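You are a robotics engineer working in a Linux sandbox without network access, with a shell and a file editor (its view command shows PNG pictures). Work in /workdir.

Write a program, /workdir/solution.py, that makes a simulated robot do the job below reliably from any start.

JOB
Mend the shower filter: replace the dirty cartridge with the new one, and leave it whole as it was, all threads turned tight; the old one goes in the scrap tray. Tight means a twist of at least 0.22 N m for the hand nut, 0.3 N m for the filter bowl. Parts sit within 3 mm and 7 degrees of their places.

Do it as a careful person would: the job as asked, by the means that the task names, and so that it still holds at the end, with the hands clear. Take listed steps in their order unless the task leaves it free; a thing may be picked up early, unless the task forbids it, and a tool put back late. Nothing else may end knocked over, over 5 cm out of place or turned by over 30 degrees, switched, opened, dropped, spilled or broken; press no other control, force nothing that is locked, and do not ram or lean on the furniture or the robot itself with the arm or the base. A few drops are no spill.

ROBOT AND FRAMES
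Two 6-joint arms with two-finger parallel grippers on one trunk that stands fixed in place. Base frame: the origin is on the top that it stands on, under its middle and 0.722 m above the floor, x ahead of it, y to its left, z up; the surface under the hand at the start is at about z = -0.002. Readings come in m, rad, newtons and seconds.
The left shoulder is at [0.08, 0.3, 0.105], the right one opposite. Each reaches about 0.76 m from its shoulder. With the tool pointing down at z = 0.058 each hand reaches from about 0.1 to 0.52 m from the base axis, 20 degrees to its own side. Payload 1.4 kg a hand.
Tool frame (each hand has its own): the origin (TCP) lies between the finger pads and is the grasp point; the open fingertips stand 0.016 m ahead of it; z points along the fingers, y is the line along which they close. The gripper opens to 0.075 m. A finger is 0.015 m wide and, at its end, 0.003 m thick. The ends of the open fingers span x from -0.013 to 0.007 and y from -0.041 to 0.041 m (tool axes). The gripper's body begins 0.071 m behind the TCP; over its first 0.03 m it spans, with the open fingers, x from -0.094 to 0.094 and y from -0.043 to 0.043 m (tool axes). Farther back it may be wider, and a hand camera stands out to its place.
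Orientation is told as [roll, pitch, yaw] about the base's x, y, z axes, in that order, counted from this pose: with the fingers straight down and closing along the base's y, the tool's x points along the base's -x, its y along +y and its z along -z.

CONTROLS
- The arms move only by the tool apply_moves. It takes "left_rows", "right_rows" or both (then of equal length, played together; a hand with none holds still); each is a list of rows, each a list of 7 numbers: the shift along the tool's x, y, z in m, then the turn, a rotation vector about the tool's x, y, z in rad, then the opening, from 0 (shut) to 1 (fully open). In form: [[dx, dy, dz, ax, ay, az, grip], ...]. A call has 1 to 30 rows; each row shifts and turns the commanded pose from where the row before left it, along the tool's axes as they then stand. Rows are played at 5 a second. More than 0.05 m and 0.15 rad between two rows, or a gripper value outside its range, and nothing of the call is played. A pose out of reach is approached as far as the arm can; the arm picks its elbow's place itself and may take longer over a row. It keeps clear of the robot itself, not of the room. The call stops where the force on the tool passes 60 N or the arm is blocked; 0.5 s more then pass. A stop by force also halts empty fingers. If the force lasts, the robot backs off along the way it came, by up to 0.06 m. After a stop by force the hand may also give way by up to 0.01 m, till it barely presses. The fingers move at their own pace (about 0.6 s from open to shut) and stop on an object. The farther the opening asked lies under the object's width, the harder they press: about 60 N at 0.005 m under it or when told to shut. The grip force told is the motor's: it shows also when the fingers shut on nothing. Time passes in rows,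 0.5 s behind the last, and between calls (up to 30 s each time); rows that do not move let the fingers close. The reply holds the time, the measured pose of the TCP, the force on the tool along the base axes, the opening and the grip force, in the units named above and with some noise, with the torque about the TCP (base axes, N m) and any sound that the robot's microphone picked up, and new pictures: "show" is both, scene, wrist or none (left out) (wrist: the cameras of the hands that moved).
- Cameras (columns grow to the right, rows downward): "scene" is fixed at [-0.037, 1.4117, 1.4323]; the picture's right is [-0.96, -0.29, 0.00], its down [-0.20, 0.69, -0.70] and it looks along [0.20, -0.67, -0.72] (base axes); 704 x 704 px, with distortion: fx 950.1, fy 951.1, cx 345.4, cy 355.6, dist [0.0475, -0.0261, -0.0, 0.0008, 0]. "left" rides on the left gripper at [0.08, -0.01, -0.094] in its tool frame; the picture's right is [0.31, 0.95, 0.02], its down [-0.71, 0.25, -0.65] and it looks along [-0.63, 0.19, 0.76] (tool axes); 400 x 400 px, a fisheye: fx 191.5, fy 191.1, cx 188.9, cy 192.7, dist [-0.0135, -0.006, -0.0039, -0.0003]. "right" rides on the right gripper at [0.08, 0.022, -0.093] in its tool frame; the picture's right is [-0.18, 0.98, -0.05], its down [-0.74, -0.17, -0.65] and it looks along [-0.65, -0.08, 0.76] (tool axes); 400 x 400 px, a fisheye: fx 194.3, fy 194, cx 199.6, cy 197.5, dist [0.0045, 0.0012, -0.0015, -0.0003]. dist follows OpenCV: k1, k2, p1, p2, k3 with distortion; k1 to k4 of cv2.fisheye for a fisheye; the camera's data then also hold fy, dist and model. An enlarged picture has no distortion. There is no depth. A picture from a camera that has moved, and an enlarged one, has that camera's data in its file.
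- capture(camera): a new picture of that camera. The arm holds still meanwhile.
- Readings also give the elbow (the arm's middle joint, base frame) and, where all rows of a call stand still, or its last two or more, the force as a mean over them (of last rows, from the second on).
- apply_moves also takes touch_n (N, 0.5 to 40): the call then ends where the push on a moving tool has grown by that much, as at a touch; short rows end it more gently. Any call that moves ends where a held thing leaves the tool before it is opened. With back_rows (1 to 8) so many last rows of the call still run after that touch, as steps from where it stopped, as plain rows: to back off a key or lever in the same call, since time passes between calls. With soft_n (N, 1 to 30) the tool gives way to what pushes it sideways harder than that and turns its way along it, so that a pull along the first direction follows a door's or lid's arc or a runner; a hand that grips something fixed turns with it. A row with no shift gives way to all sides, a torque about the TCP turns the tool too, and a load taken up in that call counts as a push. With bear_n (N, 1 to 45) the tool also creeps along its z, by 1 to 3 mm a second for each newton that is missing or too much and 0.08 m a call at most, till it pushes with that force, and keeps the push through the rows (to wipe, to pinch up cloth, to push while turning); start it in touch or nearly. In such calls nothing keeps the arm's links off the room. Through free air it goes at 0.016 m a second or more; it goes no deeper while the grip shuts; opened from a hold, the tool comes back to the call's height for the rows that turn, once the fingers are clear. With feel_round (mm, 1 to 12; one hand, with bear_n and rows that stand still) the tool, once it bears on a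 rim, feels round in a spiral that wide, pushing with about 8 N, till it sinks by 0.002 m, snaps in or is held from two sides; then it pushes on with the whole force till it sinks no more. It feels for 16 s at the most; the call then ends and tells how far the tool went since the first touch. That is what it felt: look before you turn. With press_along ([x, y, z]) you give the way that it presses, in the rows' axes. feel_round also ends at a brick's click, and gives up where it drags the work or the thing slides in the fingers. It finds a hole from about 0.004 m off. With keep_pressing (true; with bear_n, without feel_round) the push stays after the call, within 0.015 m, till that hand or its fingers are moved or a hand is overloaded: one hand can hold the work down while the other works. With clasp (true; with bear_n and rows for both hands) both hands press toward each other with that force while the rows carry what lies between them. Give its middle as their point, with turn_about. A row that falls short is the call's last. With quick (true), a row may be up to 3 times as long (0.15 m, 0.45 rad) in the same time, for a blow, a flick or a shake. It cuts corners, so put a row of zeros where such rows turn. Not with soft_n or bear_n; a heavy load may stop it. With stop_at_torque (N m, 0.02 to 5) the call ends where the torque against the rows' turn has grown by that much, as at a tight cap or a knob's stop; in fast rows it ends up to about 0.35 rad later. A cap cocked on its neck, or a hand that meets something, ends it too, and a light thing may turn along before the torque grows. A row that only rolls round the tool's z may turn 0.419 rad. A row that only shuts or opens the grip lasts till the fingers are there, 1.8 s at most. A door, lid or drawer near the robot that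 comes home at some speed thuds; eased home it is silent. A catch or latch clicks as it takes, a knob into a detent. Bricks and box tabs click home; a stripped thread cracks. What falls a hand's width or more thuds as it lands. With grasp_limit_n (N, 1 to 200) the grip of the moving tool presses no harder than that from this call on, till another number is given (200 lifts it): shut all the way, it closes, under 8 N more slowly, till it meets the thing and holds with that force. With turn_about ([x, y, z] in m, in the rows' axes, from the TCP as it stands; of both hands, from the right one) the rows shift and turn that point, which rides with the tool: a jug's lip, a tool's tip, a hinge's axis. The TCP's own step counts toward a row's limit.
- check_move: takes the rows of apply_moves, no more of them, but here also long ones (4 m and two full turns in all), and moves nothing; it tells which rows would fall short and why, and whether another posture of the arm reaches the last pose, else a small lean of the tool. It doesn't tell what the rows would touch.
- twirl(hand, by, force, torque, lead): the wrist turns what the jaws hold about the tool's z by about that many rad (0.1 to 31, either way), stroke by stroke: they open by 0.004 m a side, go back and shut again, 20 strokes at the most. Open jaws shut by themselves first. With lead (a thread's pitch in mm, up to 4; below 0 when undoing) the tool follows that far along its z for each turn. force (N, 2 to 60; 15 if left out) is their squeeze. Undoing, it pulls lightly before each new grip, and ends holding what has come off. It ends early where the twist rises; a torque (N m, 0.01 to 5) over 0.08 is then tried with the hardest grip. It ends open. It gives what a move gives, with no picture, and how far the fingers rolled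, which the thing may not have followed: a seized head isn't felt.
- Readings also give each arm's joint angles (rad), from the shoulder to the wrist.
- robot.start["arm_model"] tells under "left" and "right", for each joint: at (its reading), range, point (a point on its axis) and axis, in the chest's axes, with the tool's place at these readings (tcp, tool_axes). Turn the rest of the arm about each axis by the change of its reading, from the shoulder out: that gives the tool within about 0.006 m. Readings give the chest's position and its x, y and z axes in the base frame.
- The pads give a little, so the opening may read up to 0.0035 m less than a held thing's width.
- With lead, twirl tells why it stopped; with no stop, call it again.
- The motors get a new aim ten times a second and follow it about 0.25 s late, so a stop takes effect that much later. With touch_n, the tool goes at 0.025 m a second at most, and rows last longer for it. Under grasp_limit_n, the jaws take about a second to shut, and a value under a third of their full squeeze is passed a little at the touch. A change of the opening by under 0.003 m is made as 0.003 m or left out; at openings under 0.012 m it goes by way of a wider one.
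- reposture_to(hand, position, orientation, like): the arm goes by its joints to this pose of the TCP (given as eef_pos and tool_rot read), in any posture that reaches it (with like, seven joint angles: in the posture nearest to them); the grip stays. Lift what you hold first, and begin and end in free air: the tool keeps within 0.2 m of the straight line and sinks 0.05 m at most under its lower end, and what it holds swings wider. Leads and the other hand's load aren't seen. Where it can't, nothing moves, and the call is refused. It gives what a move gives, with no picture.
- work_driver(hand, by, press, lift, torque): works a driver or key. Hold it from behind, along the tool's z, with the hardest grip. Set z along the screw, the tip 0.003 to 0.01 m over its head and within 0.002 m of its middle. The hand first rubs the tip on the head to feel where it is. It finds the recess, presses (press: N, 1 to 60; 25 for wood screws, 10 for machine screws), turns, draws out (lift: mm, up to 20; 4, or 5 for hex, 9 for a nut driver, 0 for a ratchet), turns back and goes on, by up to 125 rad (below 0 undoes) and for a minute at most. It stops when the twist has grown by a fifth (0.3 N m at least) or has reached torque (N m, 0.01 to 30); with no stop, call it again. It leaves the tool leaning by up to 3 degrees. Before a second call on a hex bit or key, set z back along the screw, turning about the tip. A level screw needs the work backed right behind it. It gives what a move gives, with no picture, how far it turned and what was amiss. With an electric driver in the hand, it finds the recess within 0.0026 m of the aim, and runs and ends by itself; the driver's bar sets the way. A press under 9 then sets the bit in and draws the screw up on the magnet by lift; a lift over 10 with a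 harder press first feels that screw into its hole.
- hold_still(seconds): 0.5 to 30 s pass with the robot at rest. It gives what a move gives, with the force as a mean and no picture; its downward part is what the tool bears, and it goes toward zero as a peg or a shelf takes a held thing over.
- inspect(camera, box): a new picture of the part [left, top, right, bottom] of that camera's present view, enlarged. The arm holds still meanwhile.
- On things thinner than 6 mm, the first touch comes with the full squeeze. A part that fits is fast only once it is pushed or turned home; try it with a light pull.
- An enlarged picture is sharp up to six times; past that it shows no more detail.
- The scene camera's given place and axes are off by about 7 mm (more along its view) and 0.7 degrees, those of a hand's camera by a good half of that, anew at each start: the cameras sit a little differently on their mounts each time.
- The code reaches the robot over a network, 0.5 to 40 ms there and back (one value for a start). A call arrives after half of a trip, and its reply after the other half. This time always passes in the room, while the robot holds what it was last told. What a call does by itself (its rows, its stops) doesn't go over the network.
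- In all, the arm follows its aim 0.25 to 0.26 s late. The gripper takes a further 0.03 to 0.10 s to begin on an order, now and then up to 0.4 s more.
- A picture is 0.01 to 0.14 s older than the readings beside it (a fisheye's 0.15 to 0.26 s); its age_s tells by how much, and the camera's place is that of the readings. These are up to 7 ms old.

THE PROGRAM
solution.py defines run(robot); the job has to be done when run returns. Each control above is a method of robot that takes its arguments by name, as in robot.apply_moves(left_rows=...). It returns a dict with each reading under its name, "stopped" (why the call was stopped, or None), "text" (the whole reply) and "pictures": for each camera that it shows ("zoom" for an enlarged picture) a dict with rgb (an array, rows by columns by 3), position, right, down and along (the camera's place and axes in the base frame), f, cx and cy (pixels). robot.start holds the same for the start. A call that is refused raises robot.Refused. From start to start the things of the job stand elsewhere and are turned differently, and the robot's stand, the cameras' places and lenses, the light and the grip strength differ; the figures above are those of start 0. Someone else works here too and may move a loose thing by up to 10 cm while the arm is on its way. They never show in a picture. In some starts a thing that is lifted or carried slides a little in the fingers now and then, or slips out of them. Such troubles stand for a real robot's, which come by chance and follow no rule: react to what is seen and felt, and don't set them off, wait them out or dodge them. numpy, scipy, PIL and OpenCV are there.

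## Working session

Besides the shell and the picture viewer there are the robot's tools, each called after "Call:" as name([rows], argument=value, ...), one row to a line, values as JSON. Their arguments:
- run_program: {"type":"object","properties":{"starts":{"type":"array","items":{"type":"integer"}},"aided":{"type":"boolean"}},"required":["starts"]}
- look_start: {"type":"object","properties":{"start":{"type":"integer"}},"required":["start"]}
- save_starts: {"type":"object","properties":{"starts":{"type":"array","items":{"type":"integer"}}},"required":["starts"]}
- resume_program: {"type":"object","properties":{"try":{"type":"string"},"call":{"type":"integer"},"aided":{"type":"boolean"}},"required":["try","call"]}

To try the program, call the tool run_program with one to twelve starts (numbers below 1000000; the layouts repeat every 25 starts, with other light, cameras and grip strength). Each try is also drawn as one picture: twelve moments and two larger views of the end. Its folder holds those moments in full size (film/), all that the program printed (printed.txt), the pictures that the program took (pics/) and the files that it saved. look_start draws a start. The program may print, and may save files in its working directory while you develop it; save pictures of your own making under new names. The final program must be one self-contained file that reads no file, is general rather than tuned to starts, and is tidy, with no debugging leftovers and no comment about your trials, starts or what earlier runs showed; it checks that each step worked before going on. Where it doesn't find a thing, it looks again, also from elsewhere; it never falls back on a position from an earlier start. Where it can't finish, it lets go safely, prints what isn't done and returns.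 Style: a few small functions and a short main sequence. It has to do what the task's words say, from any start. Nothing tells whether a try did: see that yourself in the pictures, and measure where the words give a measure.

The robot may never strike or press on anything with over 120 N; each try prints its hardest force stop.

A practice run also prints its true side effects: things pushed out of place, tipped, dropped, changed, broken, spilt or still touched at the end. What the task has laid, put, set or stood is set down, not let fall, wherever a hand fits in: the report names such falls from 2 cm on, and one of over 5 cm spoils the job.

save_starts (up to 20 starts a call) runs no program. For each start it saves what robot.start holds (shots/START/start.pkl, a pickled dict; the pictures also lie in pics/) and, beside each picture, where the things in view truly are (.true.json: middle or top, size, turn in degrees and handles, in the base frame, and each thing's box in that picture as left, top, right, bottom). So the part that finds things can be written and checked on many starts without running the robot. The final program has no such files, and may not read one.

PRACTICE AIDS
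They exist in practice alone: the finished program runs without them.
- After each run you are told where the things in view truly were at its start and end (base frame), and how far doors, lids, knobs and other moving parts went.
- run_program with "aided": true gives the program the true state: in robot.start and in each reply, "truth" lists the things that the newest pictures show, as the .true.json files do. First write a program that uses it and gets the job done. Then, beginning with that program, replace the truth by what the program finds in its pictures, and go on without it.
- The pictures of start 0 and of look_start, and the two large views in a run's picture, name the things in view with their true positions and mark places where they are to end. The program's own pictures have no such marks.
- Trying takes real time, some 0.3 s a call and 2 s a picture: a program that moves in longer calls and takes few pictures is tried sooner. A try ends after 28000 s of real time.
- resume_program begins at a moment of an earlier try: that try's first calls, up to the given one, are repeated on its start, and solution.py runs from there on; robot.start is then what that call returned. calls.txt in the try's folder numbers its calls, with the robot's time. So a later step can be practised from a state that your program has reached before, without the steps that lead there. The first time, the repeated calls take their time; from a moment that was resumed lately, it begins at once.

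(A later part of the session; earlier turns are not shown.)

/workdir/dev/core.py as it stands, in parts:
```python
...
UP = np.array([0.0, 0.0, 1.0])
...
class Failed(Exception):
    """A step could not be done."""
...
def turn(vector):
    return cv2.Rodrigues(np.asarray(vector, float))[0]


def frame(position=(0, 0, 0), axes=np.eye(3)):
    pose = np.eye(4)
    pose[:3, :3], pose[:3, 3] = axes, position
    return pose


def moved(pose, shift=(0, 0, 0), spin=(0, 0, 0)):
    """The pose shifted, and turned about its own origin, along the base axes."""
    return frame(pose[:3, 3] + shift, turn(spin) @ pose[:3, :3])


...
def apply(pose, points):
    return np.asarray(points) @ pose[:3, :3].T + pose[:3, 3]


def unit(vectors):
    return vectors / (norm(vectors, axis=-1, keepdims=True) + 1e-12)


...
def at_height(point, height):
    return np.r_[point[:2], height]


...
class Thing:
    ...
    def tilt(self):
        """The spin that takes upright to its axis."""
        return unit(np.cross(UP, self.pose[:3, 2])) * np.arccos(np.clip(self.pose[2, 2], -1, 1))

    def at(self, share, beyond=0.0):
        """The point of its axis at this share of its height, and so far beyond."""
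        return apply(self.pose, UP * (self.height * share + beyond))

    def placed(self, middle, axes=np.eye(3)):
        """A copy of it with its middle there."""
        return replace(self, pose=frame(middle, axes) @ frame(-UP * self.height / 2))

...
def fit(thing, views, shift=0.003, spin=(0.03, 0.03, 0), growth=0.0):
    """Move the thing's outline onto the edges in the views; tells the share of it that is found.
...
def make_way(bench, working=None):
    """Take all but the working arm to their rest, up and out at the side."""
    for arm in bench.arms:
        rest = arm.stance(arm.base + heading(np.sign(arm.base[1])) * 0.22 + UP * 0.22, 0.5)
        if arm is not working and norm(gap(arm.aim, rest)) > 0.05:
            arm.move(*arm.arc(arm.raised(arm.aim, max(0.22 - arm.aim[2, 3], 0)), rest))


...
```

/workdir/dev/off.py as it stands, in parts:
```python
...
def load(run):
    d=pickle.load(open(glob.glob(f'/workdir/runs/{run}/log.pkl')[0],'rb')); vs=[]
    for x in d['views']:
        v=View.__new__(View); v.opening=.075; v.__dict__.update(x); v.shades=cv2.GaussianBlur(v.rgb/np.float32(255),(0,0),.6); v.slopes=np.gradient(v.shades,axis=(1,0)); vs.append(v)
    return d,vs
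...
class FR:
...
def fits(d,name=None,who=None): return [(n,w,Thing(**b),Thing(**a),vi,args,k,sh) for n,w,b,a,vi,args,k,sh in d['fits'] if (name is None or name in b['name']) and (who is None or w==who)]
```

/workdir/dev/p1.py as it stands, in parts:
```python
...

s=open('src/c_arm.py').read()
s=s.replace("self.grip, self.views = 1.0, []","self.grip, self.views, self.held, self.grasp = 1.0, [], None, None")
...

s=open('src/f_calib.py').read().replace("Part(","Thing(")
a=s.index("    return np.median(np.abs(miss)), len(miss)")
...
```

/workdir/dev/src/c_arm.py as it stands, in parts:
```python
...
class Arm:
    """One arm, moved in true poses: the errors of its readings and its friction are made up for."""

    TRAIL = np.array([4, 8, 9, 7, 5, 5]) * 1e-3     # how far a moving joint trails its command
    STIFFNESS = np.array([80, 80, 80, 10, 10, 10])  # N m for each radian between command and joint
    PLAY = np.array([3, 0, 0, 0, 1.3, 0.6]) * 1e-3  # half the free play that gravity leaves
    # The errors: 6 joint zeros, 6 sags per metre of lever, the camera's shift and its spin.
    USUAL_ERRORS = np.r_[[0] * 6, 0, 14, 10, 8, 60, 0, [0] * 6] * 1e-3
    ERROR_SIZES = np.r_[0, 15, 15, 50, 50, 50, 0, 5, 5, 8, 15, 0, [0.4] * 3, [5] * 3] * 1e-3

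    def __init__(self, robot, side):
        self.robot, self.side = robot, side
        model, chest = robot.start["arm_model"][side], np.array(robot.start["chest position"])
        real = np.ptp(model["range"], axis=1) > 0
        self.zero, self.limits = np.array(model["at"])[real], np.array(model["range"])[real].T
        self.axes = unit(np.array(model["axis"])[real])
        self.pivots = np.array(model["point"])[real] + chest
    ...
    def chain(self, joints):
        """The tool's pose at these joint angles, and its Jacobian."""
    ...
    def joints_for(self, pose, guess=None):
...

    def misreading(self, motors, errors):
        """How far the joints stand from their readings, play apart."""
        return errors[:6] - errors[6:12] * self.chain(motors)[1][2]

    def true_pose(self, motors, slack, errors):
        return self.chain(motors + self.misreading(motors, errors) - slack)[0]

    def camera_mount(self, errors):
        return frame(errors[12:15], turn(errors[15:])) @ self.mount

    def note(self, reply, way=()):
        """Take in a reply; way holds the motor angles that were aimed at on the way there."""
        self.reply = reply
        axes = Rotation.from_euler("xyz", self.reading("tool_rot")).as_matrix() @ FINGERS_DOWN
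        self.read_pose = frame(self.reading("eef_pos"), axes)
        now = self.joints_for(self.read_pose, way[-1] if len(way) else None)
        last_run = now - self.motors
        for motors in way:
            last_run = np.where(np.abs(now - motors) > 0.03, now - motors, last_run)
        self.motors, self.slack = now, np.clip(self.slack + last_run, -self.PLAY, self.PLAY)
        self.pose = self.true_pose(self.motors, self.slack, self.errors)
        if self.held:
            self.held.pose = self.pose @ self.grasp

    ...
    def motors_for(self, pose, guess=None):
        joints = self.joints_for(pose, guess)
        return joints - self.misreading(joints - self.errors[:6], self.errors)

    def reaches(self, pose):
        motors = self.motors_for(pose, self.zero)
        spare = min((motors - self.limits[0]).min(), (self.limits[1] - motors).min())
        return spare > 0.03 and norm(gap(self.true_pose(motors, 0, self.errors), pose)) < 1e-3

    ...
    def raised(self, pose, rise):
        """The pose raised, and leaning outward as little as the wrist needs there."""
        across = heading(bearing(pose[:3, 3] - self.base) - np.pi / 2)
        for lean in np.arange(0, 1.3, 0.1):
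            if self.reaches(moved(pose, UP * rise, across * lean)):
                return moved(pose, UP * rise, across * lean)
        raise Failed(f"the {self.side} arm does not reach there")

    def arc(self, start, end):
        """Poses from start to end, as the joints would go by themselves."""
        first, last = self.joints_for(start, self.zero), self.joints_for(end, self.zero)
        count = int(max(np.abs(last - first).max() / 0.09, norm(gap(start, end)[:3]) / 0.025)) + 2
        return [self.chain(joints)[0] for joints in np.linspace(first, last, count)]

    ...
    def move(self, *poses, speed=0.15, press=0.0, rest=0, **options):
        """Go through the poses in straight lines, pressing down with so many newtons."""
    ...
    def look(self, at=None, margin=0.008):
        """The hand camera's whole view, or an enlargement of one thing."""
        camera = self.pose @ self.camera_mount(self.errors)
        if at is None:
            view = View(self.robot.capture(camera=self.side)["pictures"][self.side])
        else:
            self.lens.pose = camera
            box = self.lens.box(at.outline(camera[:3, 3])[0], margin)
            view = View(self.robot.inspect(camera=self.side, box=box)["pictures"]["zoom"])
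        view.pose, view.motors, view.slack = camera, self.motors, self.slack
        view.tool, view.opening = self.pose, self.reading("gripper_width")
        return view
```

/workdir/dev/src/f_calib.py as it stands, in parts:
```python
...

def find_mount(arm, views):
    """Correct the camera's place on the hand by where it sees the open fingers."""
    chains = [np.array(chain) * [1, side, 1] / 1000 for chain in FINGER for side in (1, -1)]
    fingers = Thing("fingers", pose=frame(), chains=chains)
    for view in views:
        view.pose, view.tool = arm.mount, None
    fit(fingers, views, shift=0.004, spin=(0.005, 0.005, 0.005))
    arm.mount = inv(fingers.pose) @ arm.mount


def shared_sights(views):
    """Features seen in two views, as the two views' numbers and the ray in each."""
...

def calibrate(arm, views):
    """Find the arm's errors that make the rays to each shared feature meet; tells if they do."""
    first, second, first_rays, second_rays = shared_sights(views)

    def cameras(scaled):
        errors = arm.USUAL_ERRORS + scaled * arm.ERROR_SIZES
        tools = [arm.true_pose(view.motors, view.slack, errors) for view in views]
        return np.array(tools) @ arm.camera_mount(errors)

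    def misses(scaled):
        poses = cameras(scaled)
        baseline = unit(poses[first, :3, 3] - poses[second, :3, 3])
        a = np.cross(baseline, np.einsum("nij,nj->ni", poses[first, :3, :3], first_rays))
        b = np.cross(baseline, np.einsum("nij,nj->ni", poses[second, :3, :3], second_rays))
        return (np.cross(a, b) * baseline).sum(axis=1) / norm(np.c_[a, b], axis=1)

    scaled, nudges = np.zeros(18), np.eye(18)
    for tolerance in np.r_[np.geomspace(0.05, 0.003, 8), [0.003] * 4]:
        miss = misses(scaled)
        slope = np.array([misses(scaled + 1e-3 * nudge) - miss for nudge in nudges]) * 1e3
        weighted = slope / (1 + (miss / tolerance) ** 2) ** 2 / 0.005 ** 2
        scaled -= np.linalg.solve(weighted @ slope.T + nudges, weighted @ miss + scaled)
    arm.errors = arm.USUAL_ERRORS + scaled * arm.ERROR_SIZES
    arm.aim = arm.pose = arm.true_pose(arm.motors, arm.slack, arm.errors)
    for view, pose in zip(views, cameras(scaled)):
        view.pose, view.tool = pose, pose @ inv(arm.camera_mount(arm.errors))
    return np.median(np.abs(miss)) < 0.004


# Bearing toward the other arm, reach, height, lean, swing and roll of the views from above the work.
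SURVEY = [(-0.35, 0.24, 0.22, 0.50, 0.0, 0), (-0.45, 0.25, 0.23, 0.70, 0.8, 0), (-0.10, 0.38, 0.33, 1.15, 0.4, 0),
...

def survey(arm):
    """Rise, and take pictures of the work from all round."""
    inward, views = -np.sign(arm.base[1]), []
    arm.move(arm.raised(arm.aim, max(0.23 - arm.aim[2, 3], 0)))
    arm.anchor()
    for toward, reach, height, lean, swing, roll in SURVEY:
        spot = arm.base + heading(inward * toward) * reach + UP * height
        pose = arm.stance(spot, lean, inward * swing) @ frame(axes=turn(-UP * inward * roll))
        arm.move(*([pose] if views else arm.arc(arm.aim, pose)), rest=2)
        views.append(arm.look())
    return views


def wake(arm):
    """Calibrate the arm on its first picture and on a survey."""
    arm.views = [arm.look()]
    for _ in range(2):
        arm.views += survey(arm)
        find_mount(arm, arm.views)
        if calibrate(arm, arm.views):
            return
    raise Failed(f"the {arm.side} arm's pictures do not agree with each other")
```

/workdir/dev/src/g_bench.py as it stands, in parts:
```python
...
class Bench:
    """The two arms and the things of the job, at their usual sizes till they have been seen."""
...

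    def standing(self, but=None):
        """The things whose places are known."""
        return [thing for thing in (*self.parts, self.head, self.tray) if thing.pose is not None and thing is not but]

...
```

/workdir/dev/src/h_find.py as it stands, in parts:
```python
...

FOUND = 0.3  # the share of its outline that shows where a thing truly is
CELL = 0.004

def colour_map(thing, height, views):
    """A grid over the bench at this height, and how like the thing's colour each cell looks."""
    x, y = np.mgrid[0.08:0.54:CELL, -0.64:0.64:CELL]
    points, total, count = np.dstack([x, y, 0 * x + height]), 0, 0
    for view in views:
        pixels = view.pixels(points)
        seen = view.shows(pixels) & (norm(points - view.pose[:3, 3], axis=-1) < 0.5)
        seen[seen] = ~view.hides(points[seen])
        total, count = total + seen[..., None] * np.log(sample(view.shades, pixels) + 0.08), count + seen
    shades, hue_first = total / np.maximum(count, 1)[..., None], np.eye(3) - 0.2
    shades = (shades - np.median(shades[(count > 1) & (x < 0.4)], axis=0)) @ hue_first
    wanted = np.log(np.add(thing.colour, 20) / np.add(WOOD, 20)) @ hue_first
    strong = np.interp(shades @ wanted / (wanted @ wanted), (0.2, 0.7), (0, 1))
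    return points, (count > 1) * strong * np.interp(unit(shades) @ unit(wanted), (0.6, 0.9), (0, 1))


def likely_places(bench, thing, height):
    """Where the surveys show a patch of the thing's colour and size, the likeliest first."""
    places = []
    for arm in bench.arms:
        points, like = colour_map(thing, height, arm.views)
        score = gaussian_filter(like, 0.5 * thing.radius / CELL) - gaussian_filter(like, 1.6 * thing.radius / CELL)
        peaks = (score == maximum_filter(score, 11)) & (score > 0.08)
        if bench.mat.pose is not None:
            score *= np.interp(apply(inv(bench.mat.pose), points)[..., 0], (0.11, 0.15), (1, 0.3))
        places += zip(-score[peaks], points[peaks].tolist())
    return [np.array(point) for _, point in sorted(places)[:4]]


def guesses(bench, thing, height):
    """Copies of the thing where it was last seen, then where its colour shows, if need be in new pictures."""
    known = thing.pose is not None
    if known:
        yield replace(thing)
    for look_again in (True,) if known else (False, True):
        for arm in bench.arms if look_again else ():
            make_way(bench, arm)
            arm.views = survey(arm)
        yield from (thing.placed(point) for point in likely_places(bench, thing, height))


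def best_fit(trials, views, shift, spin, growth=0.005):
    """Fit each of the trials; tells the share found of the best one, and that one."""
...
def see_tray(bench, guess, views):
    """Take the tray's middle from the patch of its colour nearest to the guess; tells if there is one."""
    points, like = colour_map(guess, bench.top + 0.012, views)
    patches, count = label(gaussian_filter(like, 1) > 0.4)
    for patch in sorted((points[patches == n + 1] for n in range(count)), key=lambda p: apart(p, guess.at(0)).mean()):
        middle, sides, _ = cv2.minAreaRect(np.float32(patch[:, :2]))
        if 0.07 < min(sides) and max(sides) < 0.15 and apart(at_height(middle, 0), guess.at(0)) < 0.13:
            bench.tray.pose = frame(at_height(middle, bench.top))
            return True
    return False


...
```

View /workdir/dev/m1.png

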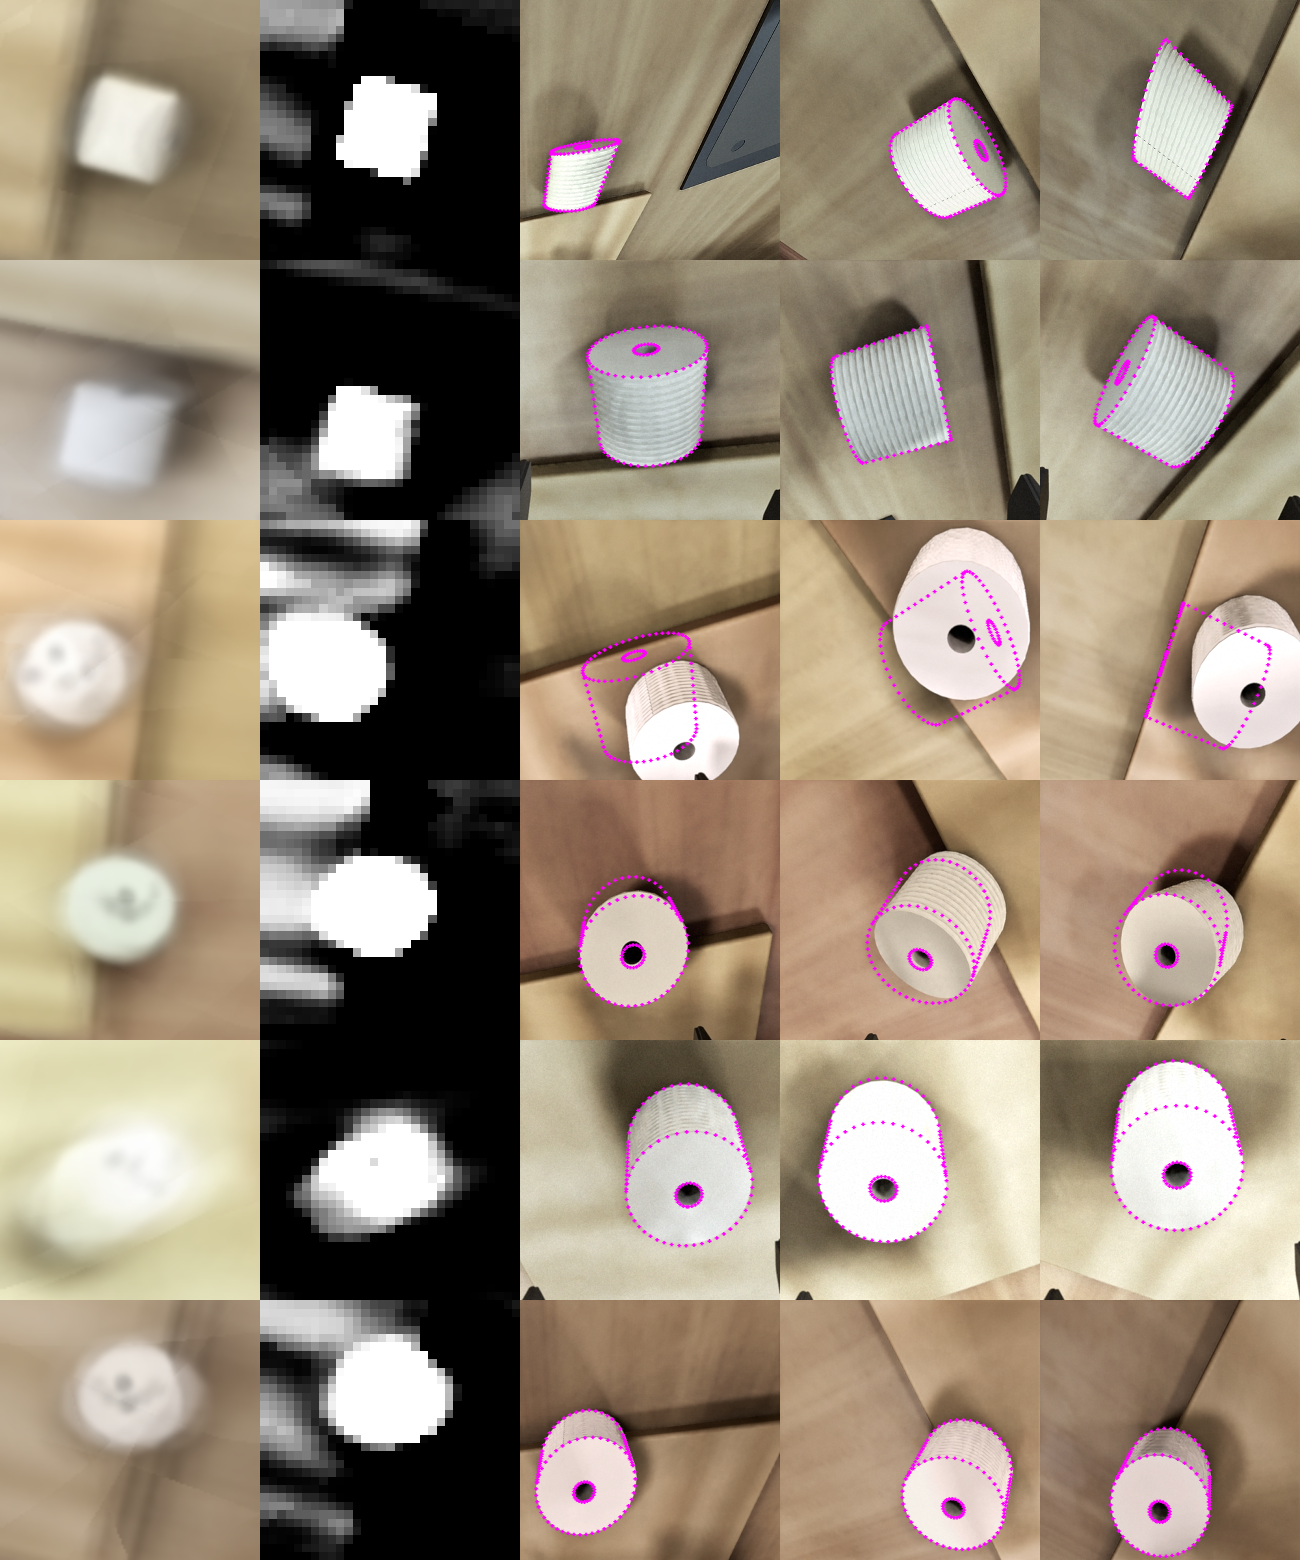

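```bash
cd /workdir/dev; cat > p2.py <<'E'
s=open('src/c_arm.py').read()
s=s.replace("6 sags per metre of lever, the camera's shift and its spin.","6 sags per metre of lever, the camera's shift and spin, the base's shift.")
s=s.replace("8, 60, 0, [0] * 6] * 1e-3","8, 60, 0, [0] * 9] * 1e-3").replace("np.r_[0, 15, 15, 50, 50, 50, 0, 5, 5, 8, 15, 0, [0.4] * 3, [5] * 3]","np.r_[15, 15, 15, 50, 50, 50, 0, 5, 5, 8, 15, 0, [0.4] * 3, [5] * 3, [10] * 3]")
s=s.replace("return self.chain(motors + self.misreading(motors, errors) - slack)[0]","return frame(errors[18:]) @ self.chain(motors + self.misreading(motors, errors) - slack)[0]").replace("turn(errors[15:])","turn(errors[15:18])")
s=s.replace("        joints = self.joints_for(pose, guess)\n        return joints -","        joints = self.joints_for(moved(pose, -self.errors[18:]), guess)\n        return joints -")
s=s.replace("self.joints_for(start, self.zero), self.joints_for(end, self.zero)","self.motors_for(start, self.zero), self.motors_for(end, self.zero)").replace("[self.chain(joints)[0] for joints in np.linspace(first, last, count)]","[self.true_pose(motors, 0, self.errors) for motors in np.linspace(first, last, count)]")
open('src/c_arm.py','w').write(s)

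s=open('src/f_calib.py').read()
a=s.index("def calibrate("); b=s.index("# Bearing toward")
s=s[:a]+'''def calibrate(arms):
    """Find the arms' errors that make the rays to each shared feature meet; tells if they do."""
    first, second, first_rays, second_rays = shared_sights([view for arm in arms for view in arm.views])

    def misses(scaled):
        for arm, share in zip(arms, np.split(scaled, len(arms))):
            arm.errors = arm.USUAL_ERRORS + share * arm.ERROR_SIZES
            for view in arm.views:
                view.tool = arm.true_pose(view.motors, view.slack)
                view.pose = view.tool @ arm.camera_mount()
        poses = np.array([view.pose for arm in arms for view in arm.views])
        baseline = unit(poses[first, :3, 3] - poses[second, :3, 3])
        a = np.cross(baseline, np.einsum("nij,nj->ni", poses[first, :3, :3], first_rays))
        b = np.cross(baseline, np.einsum("nij,nj->ni", poses[second, :3, :3], second_rays))
        return (np.cross(a, b) * baseline).sum(axis=1) / norm(np.c_[a, b], axis=1)

    nudges = np.eye(len(arms) * len(Arm.ERROR_SIZES))
    scaled = np.zeros(len(nudges))
    for tolerance in np.r_[np.geomspace(0.05, 0.003, 8), [0.003] * 4]:
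        miss = misses(scaled)
        slope = np.array([misses(scaled + 1e-3 * nudge) - miss for nudge in nudges]) * 1e3
        weighted = slope / (1 + (miss / tolerance) ** 2) ** 2 / 0.005 ** 2
        scaled -= np.linalg.solve(weighted @ slope.T + nudges, weighted @ miss + scaled)
    miss = misses(scaled)
    for arm in arms:
        arm.aim = arm.pose = arm.true_pose(arm.motors, arm.slack)
    return np.median(np.abs(miss)) < 0.004


'''+s[b:s.index("def wake(")]+'''def wake(bench):
    """Calibrate the arms on their first pictures and on a survey each."""
    for arm in bench.arms:
        arm.views = [arm.look()]
    for _ in range(2):
        for arm in bench.arms:
            arm.views += survey(bench, arm)
            find_mount(arm)
        if calibrate(bench.arms):
            return
    raise Failed("the hand cameras' pictures do not agree with each other")


'''
s=s.replace("def find_mount(arm, views):","def find_mount(arm):").replace("    for view in views:\n        view.pose, view.tool = arm.mount","    for view in arm.views:\n        view.pose, view.tool = arm.mount").replace("fit(fingers, views,","fit(fingers, arm.views,")
s=s.replace("def survey(arm):","def survey(bench, arm):").replace("    arm.move(arm.raised(arm.aim, max(0.23","    make_way(bench, arm)\n    arm.move(arm.raised(arm.aim, max(0.23")
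open('src/f_calib.py','w').write(s)

s=open('src/c_arm.py').read()
s=s.replace("def misreading(self, motors, errors):","def misreading(self, motors):").replace("return errors[:6] - errors[6:12]","return self.errors[:6] - self.errors[6:12]")
s=s.replace("def true_pose(self, motors, slack, errors):","def true_pose(self, motors, slack=0.0):").replace("frame(errors[18:]) @ self.chain(motors + self.misreading(motors, errors)","frame(self.errors[18:]) @ self.chain(motors + self.misreading(motors)")
s=s.replace("def camera_mount(self, errors):","def camera_mount(self):").replace("frame(errors[12:15], turn(errors[15:18]))","frame(self.errors[12:15], turn(self.errors[15:18]))")
s=s.replace(", 0, self.errors)",")").replace(", self.errors)",")").replace("camera_mount(self.errors)","camera_mount()")
open('src/c_arm.py','w').write(s)

s=open('src/j_job.py').read()
s=s.replace('''    for arm in bench.arms:
        wake(arm)
        make_way(bench, bench.arms[-1])
''','    wake(bench)\n')
open('src/j_job.py','w').write(s)

s=open('src/h_find.py').read()
s=s.replace("FOUND = 0.3 ","FOUND = 0.42 ").replace("survey(arm)","survey(bench, arm)").replace("def colour_map(thing,","def colour_map(bench, thing,").replace("colour_map(guess,","colour_map(bench, guess,")
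s=s.replace("    shades = (shades - np.median(shades[(count > 1) & (x < 0.4)], axis=0)) @ hue_first","    shades = (shades - np.median(shades[(count > 1) & (bench.off_board(points) < 0)], axis=0)) @ hue_first")
a=s.index("    places = []"); b=s.index("def guesses")
s=s[:a]+'''    score, size = 0, thing.radius / CELL
    for arm in bench.arms:
        points, like = colour_map(bench, thing, height, arm.views)
        score = np.maximum(score, gaussian_filter(like, 0.5 * size) - gaussian_filter(like, 1.6 * size))
    peaks = (score == maximum_filter(score, 13)) & (score > 0.08)
    score *= np.interp(bench.off_board(points), (0.02, 0.1), (1, 0.5))
    return points[peaks][np.argsort(-score[peaks])[:4]]


'''+s[b:]
open('src/h_find.py','w').write(s)
s=open('src/g_bench.py').read()
s=s.replace('''    def standing(''','''    def off_board(self, points):
        """How far the points lie outside the board, or outside the arms' common ground till that is known."""
        if self.mat.pose is None:
            return (np.abs(points[..., :2] - (0.3, 0)) - (0.1, 0.45)).max(axis=-1)
        local = apply(inv(self.mat.pose), points)[..., :2] / self.mat.scale
        return (np.abs(local - (0, -0.27)) - (0.113, 0.387)).max(axis=-1)

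    def standing(''')
open('src/g_bench.py','w').write(s)
E
python3 p2.py; python3 build.py; cat > v11.py <<'E'
from off import *
out={}
for r in (100,105,109,114,103,107):
    d,vs=load(f'017_start{r}'); b=Bench(FR(d['log'][0][2])); T=d['extra']['T']
    b.arms[0].views=vs[:19]; b.arms[1].views=vs[19:38]; t=time.time()
    for a in b.arms: find_mount(a)
    ok=calibrate(b.arms); print(r,ok,round(time.time()-t),*[(a.errors[[0,1,2,3,7,8,9,10,18,19,20]]*1e3).round(0) for a in b.arms])
    for v in vs[38:]:
        a=b.arms[v.side=='left']; v.tool=a.true_pose(v.motors,v.slack); v.pose=v.tool@a.camera_mount()
    s=T['service board']['size'][0]/.775; b.mat.scale=b.new.scale=s
    p=likely_places(b,b.mat,.006)[0]; sh,m=best_fit([b.mat.placed(p,turn(UP*a)) for a in (-.3,-.15,0,.15,.3)],vs[:38],.005,(.01,.01,.06)); b.mat.pose=m.pose
    print('  mat',round(sh,2),round(m.scale/s,3),np.degrees(m.tilt[:2]).round(1),end=' ')
    p=likely_places(b,b.bowl,.138)[0]
    for a in b.arms:
        g=b.bowl.placed(at_height(p,.098)); g.scale=s; sh=fit(g,a.views,.008,(.05,.05,0),.0); print(a.side,round(sh,2),((g.at(.5)-T['filter bowl']['centre'])*1e3).round(1),end=' ')
    P=likely_places(b,b.new,b.top+.018); print((apply(inv(m.pose),g.at(0))/s*1e3).round(1),[((q-T['new cartridge']['centre'])*1e3)[:2].round().tolist() for q in P[:2]])
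    out[r]=(P[0],s,[vs[k] for k in fits(d,'new')[0][4]],T['new cartridge'])
pickle.dump(out,open('/tmp/new.pkl','wb'))
E
python3 v11.py
```

```text
100 True 11 [-11.   5.   7.  85.  20.  13.   6.  31.  11.   1.   0.] [  4.  -1.  -1. -27.  28.   9.  -2.  36. -11.  -1.  -0.]
  mat 0.59 1.001 [0.3 0. ] right 0.45 [-9.3  6.3 -3.2] left 0.47 [-4.6  1.8 -3.8] [   2.9 -194.5   32.4] [[-13.0, -4.0], [123.0, 20.0]]
105 True 11 [ -7.   5. -12.  49.  17.  11.  10.  32.   8.  -2.  -2.] [  4.   1.   2. -50.  25.   8.  -8.  36.  -8.   2.   2.]
  mat 0.56 0.992 [-0.5  0.8] right 0.41 [ 2.4 -2.6 -1.1] left 0.49 [ 3.1 -4.2 -3.3] [   5.  -197.4   32.2] [[2.0, -6.0], [394.0, 370.0]]
109 True 12 [ -9.   5. -14.  61.  12.  12.  25.  42.   3.  -1.  -3.] [-5.  4.  2. -6.  8. 13. 25. 38. -3.  1.  3.]
  mat 0.56 0.998 [0.2 0.3] right 0.31 [-4.4 -7.1 -2.9] left 0.44 [-4.5 -6.  -0.3] [  31.5 -174.3   38. ] [[-7.0, -2.0], [-15.0, 366.0]]
114 True 12 [ 11.   5. -13.  23.  16.   8.   8.  30.  -8.  -1.   6.] [ 0.  1. -2. 52. 17. 11.  6. 43.  8.  1. -6.]
  mat 0.56 0.993 [-0.5  0.7] right 0.41 [-8.9  6.6  6.8] left 0.46 [-4.6  3.3 -5.6] [   2.  -195.5   33.4] [[-13.0, 9.0], [-25.0, 433.0]]
103 True 12 [-1.  2.  3. 40. 16. 12.  7. 37. -1. -1.  1.] [ -2.   2. -11.  63.  22.  13.   5.  37.   1.   1.  -1.]
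  mat 0.52 0.999 [0.3 0.6] right 0.47 [-10.7   2.3   0.8] left 0.45 [-10.1   0.5   0.7] [   3.9 -216.5   32.9] [[-1.0, -9.0], [55.0, 583.0]]
107 True 12 [  9.  14. -14. -30.  21.   7.  -1.  31. -10.  -3.   5.] [-5. -3.  7. 31. 20. 13.  4. 31. 10.  3. -5.]
  mat 0.58 0.996 [0.1 0.3] right 0.44 [-2.1  2.2  1.2] left 0.48 [ 1.3  0.7 -5.6] [  -0.2 -192.1   32.3] [[4.0, 4.0], [328.0, 684.0]]
```

```bash
cd /workdir && ls dev dev/src runs && wc -l dev/src/*
```

```text
dev:
__pycache__
ba0.py
bl.py
build.py
core.py
devtail.py
e1.py
e2.py
e3.py
e4.py
e5.py
e6.py
e7.py
e8.py
e9.py
fit0.py
fit1.py
fr0.py
h1.py
lib0.py
m1.png
m2.png
m3.png
m4.png
mont.py
off.py
p1.py
p2.py
px.py
src
src_ctx2
st.py
t1.py
t2.py
t3.py
t4.py
tcal.py
v1.py
v10.py
v11.py
v2.py
v3.py
v4.py
v5.py
v6.py
v7.py
v8.py
v9.py

dev/src:
a_base.py
b_view.py
c_arm.py
e_fit.py
f_calib.py
g_bench.py
h_find.py
i_hands.py
j_job.py

runs:
003_start10
004_start0
005_start12
005_start16
005_start4
006_start7
007_start1
007_start3
007_start9
008_start12
009_start12
010_start12
011_start12
012_start12
013_start12
014_start12
015_start100
015_start102
015_start103
015_start104
015_start105
015_start107
015_start108
015_start109
015_start110
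015_start111
016_start112
016_start113
016_start114
016_start115
016_start116
016_start117
016_start118
016_start119
016_start120
016_start122
016_start123
017_start100
017_start103
017_start105
017_start107
017_start109
017_start114
   77 dev/src/a_base.py
   59 dev/src/b_view.py
  186 dev/src/c_arm.py
  133 dev/src/e_fit.py
  100 dev/src/f_calib.py
   92 dev/src/g_bench.py
  151 dev/src/h_find.py
  237 dev/src/i_hands.py
  100 dev/src/j_job.py
 1135 total
```

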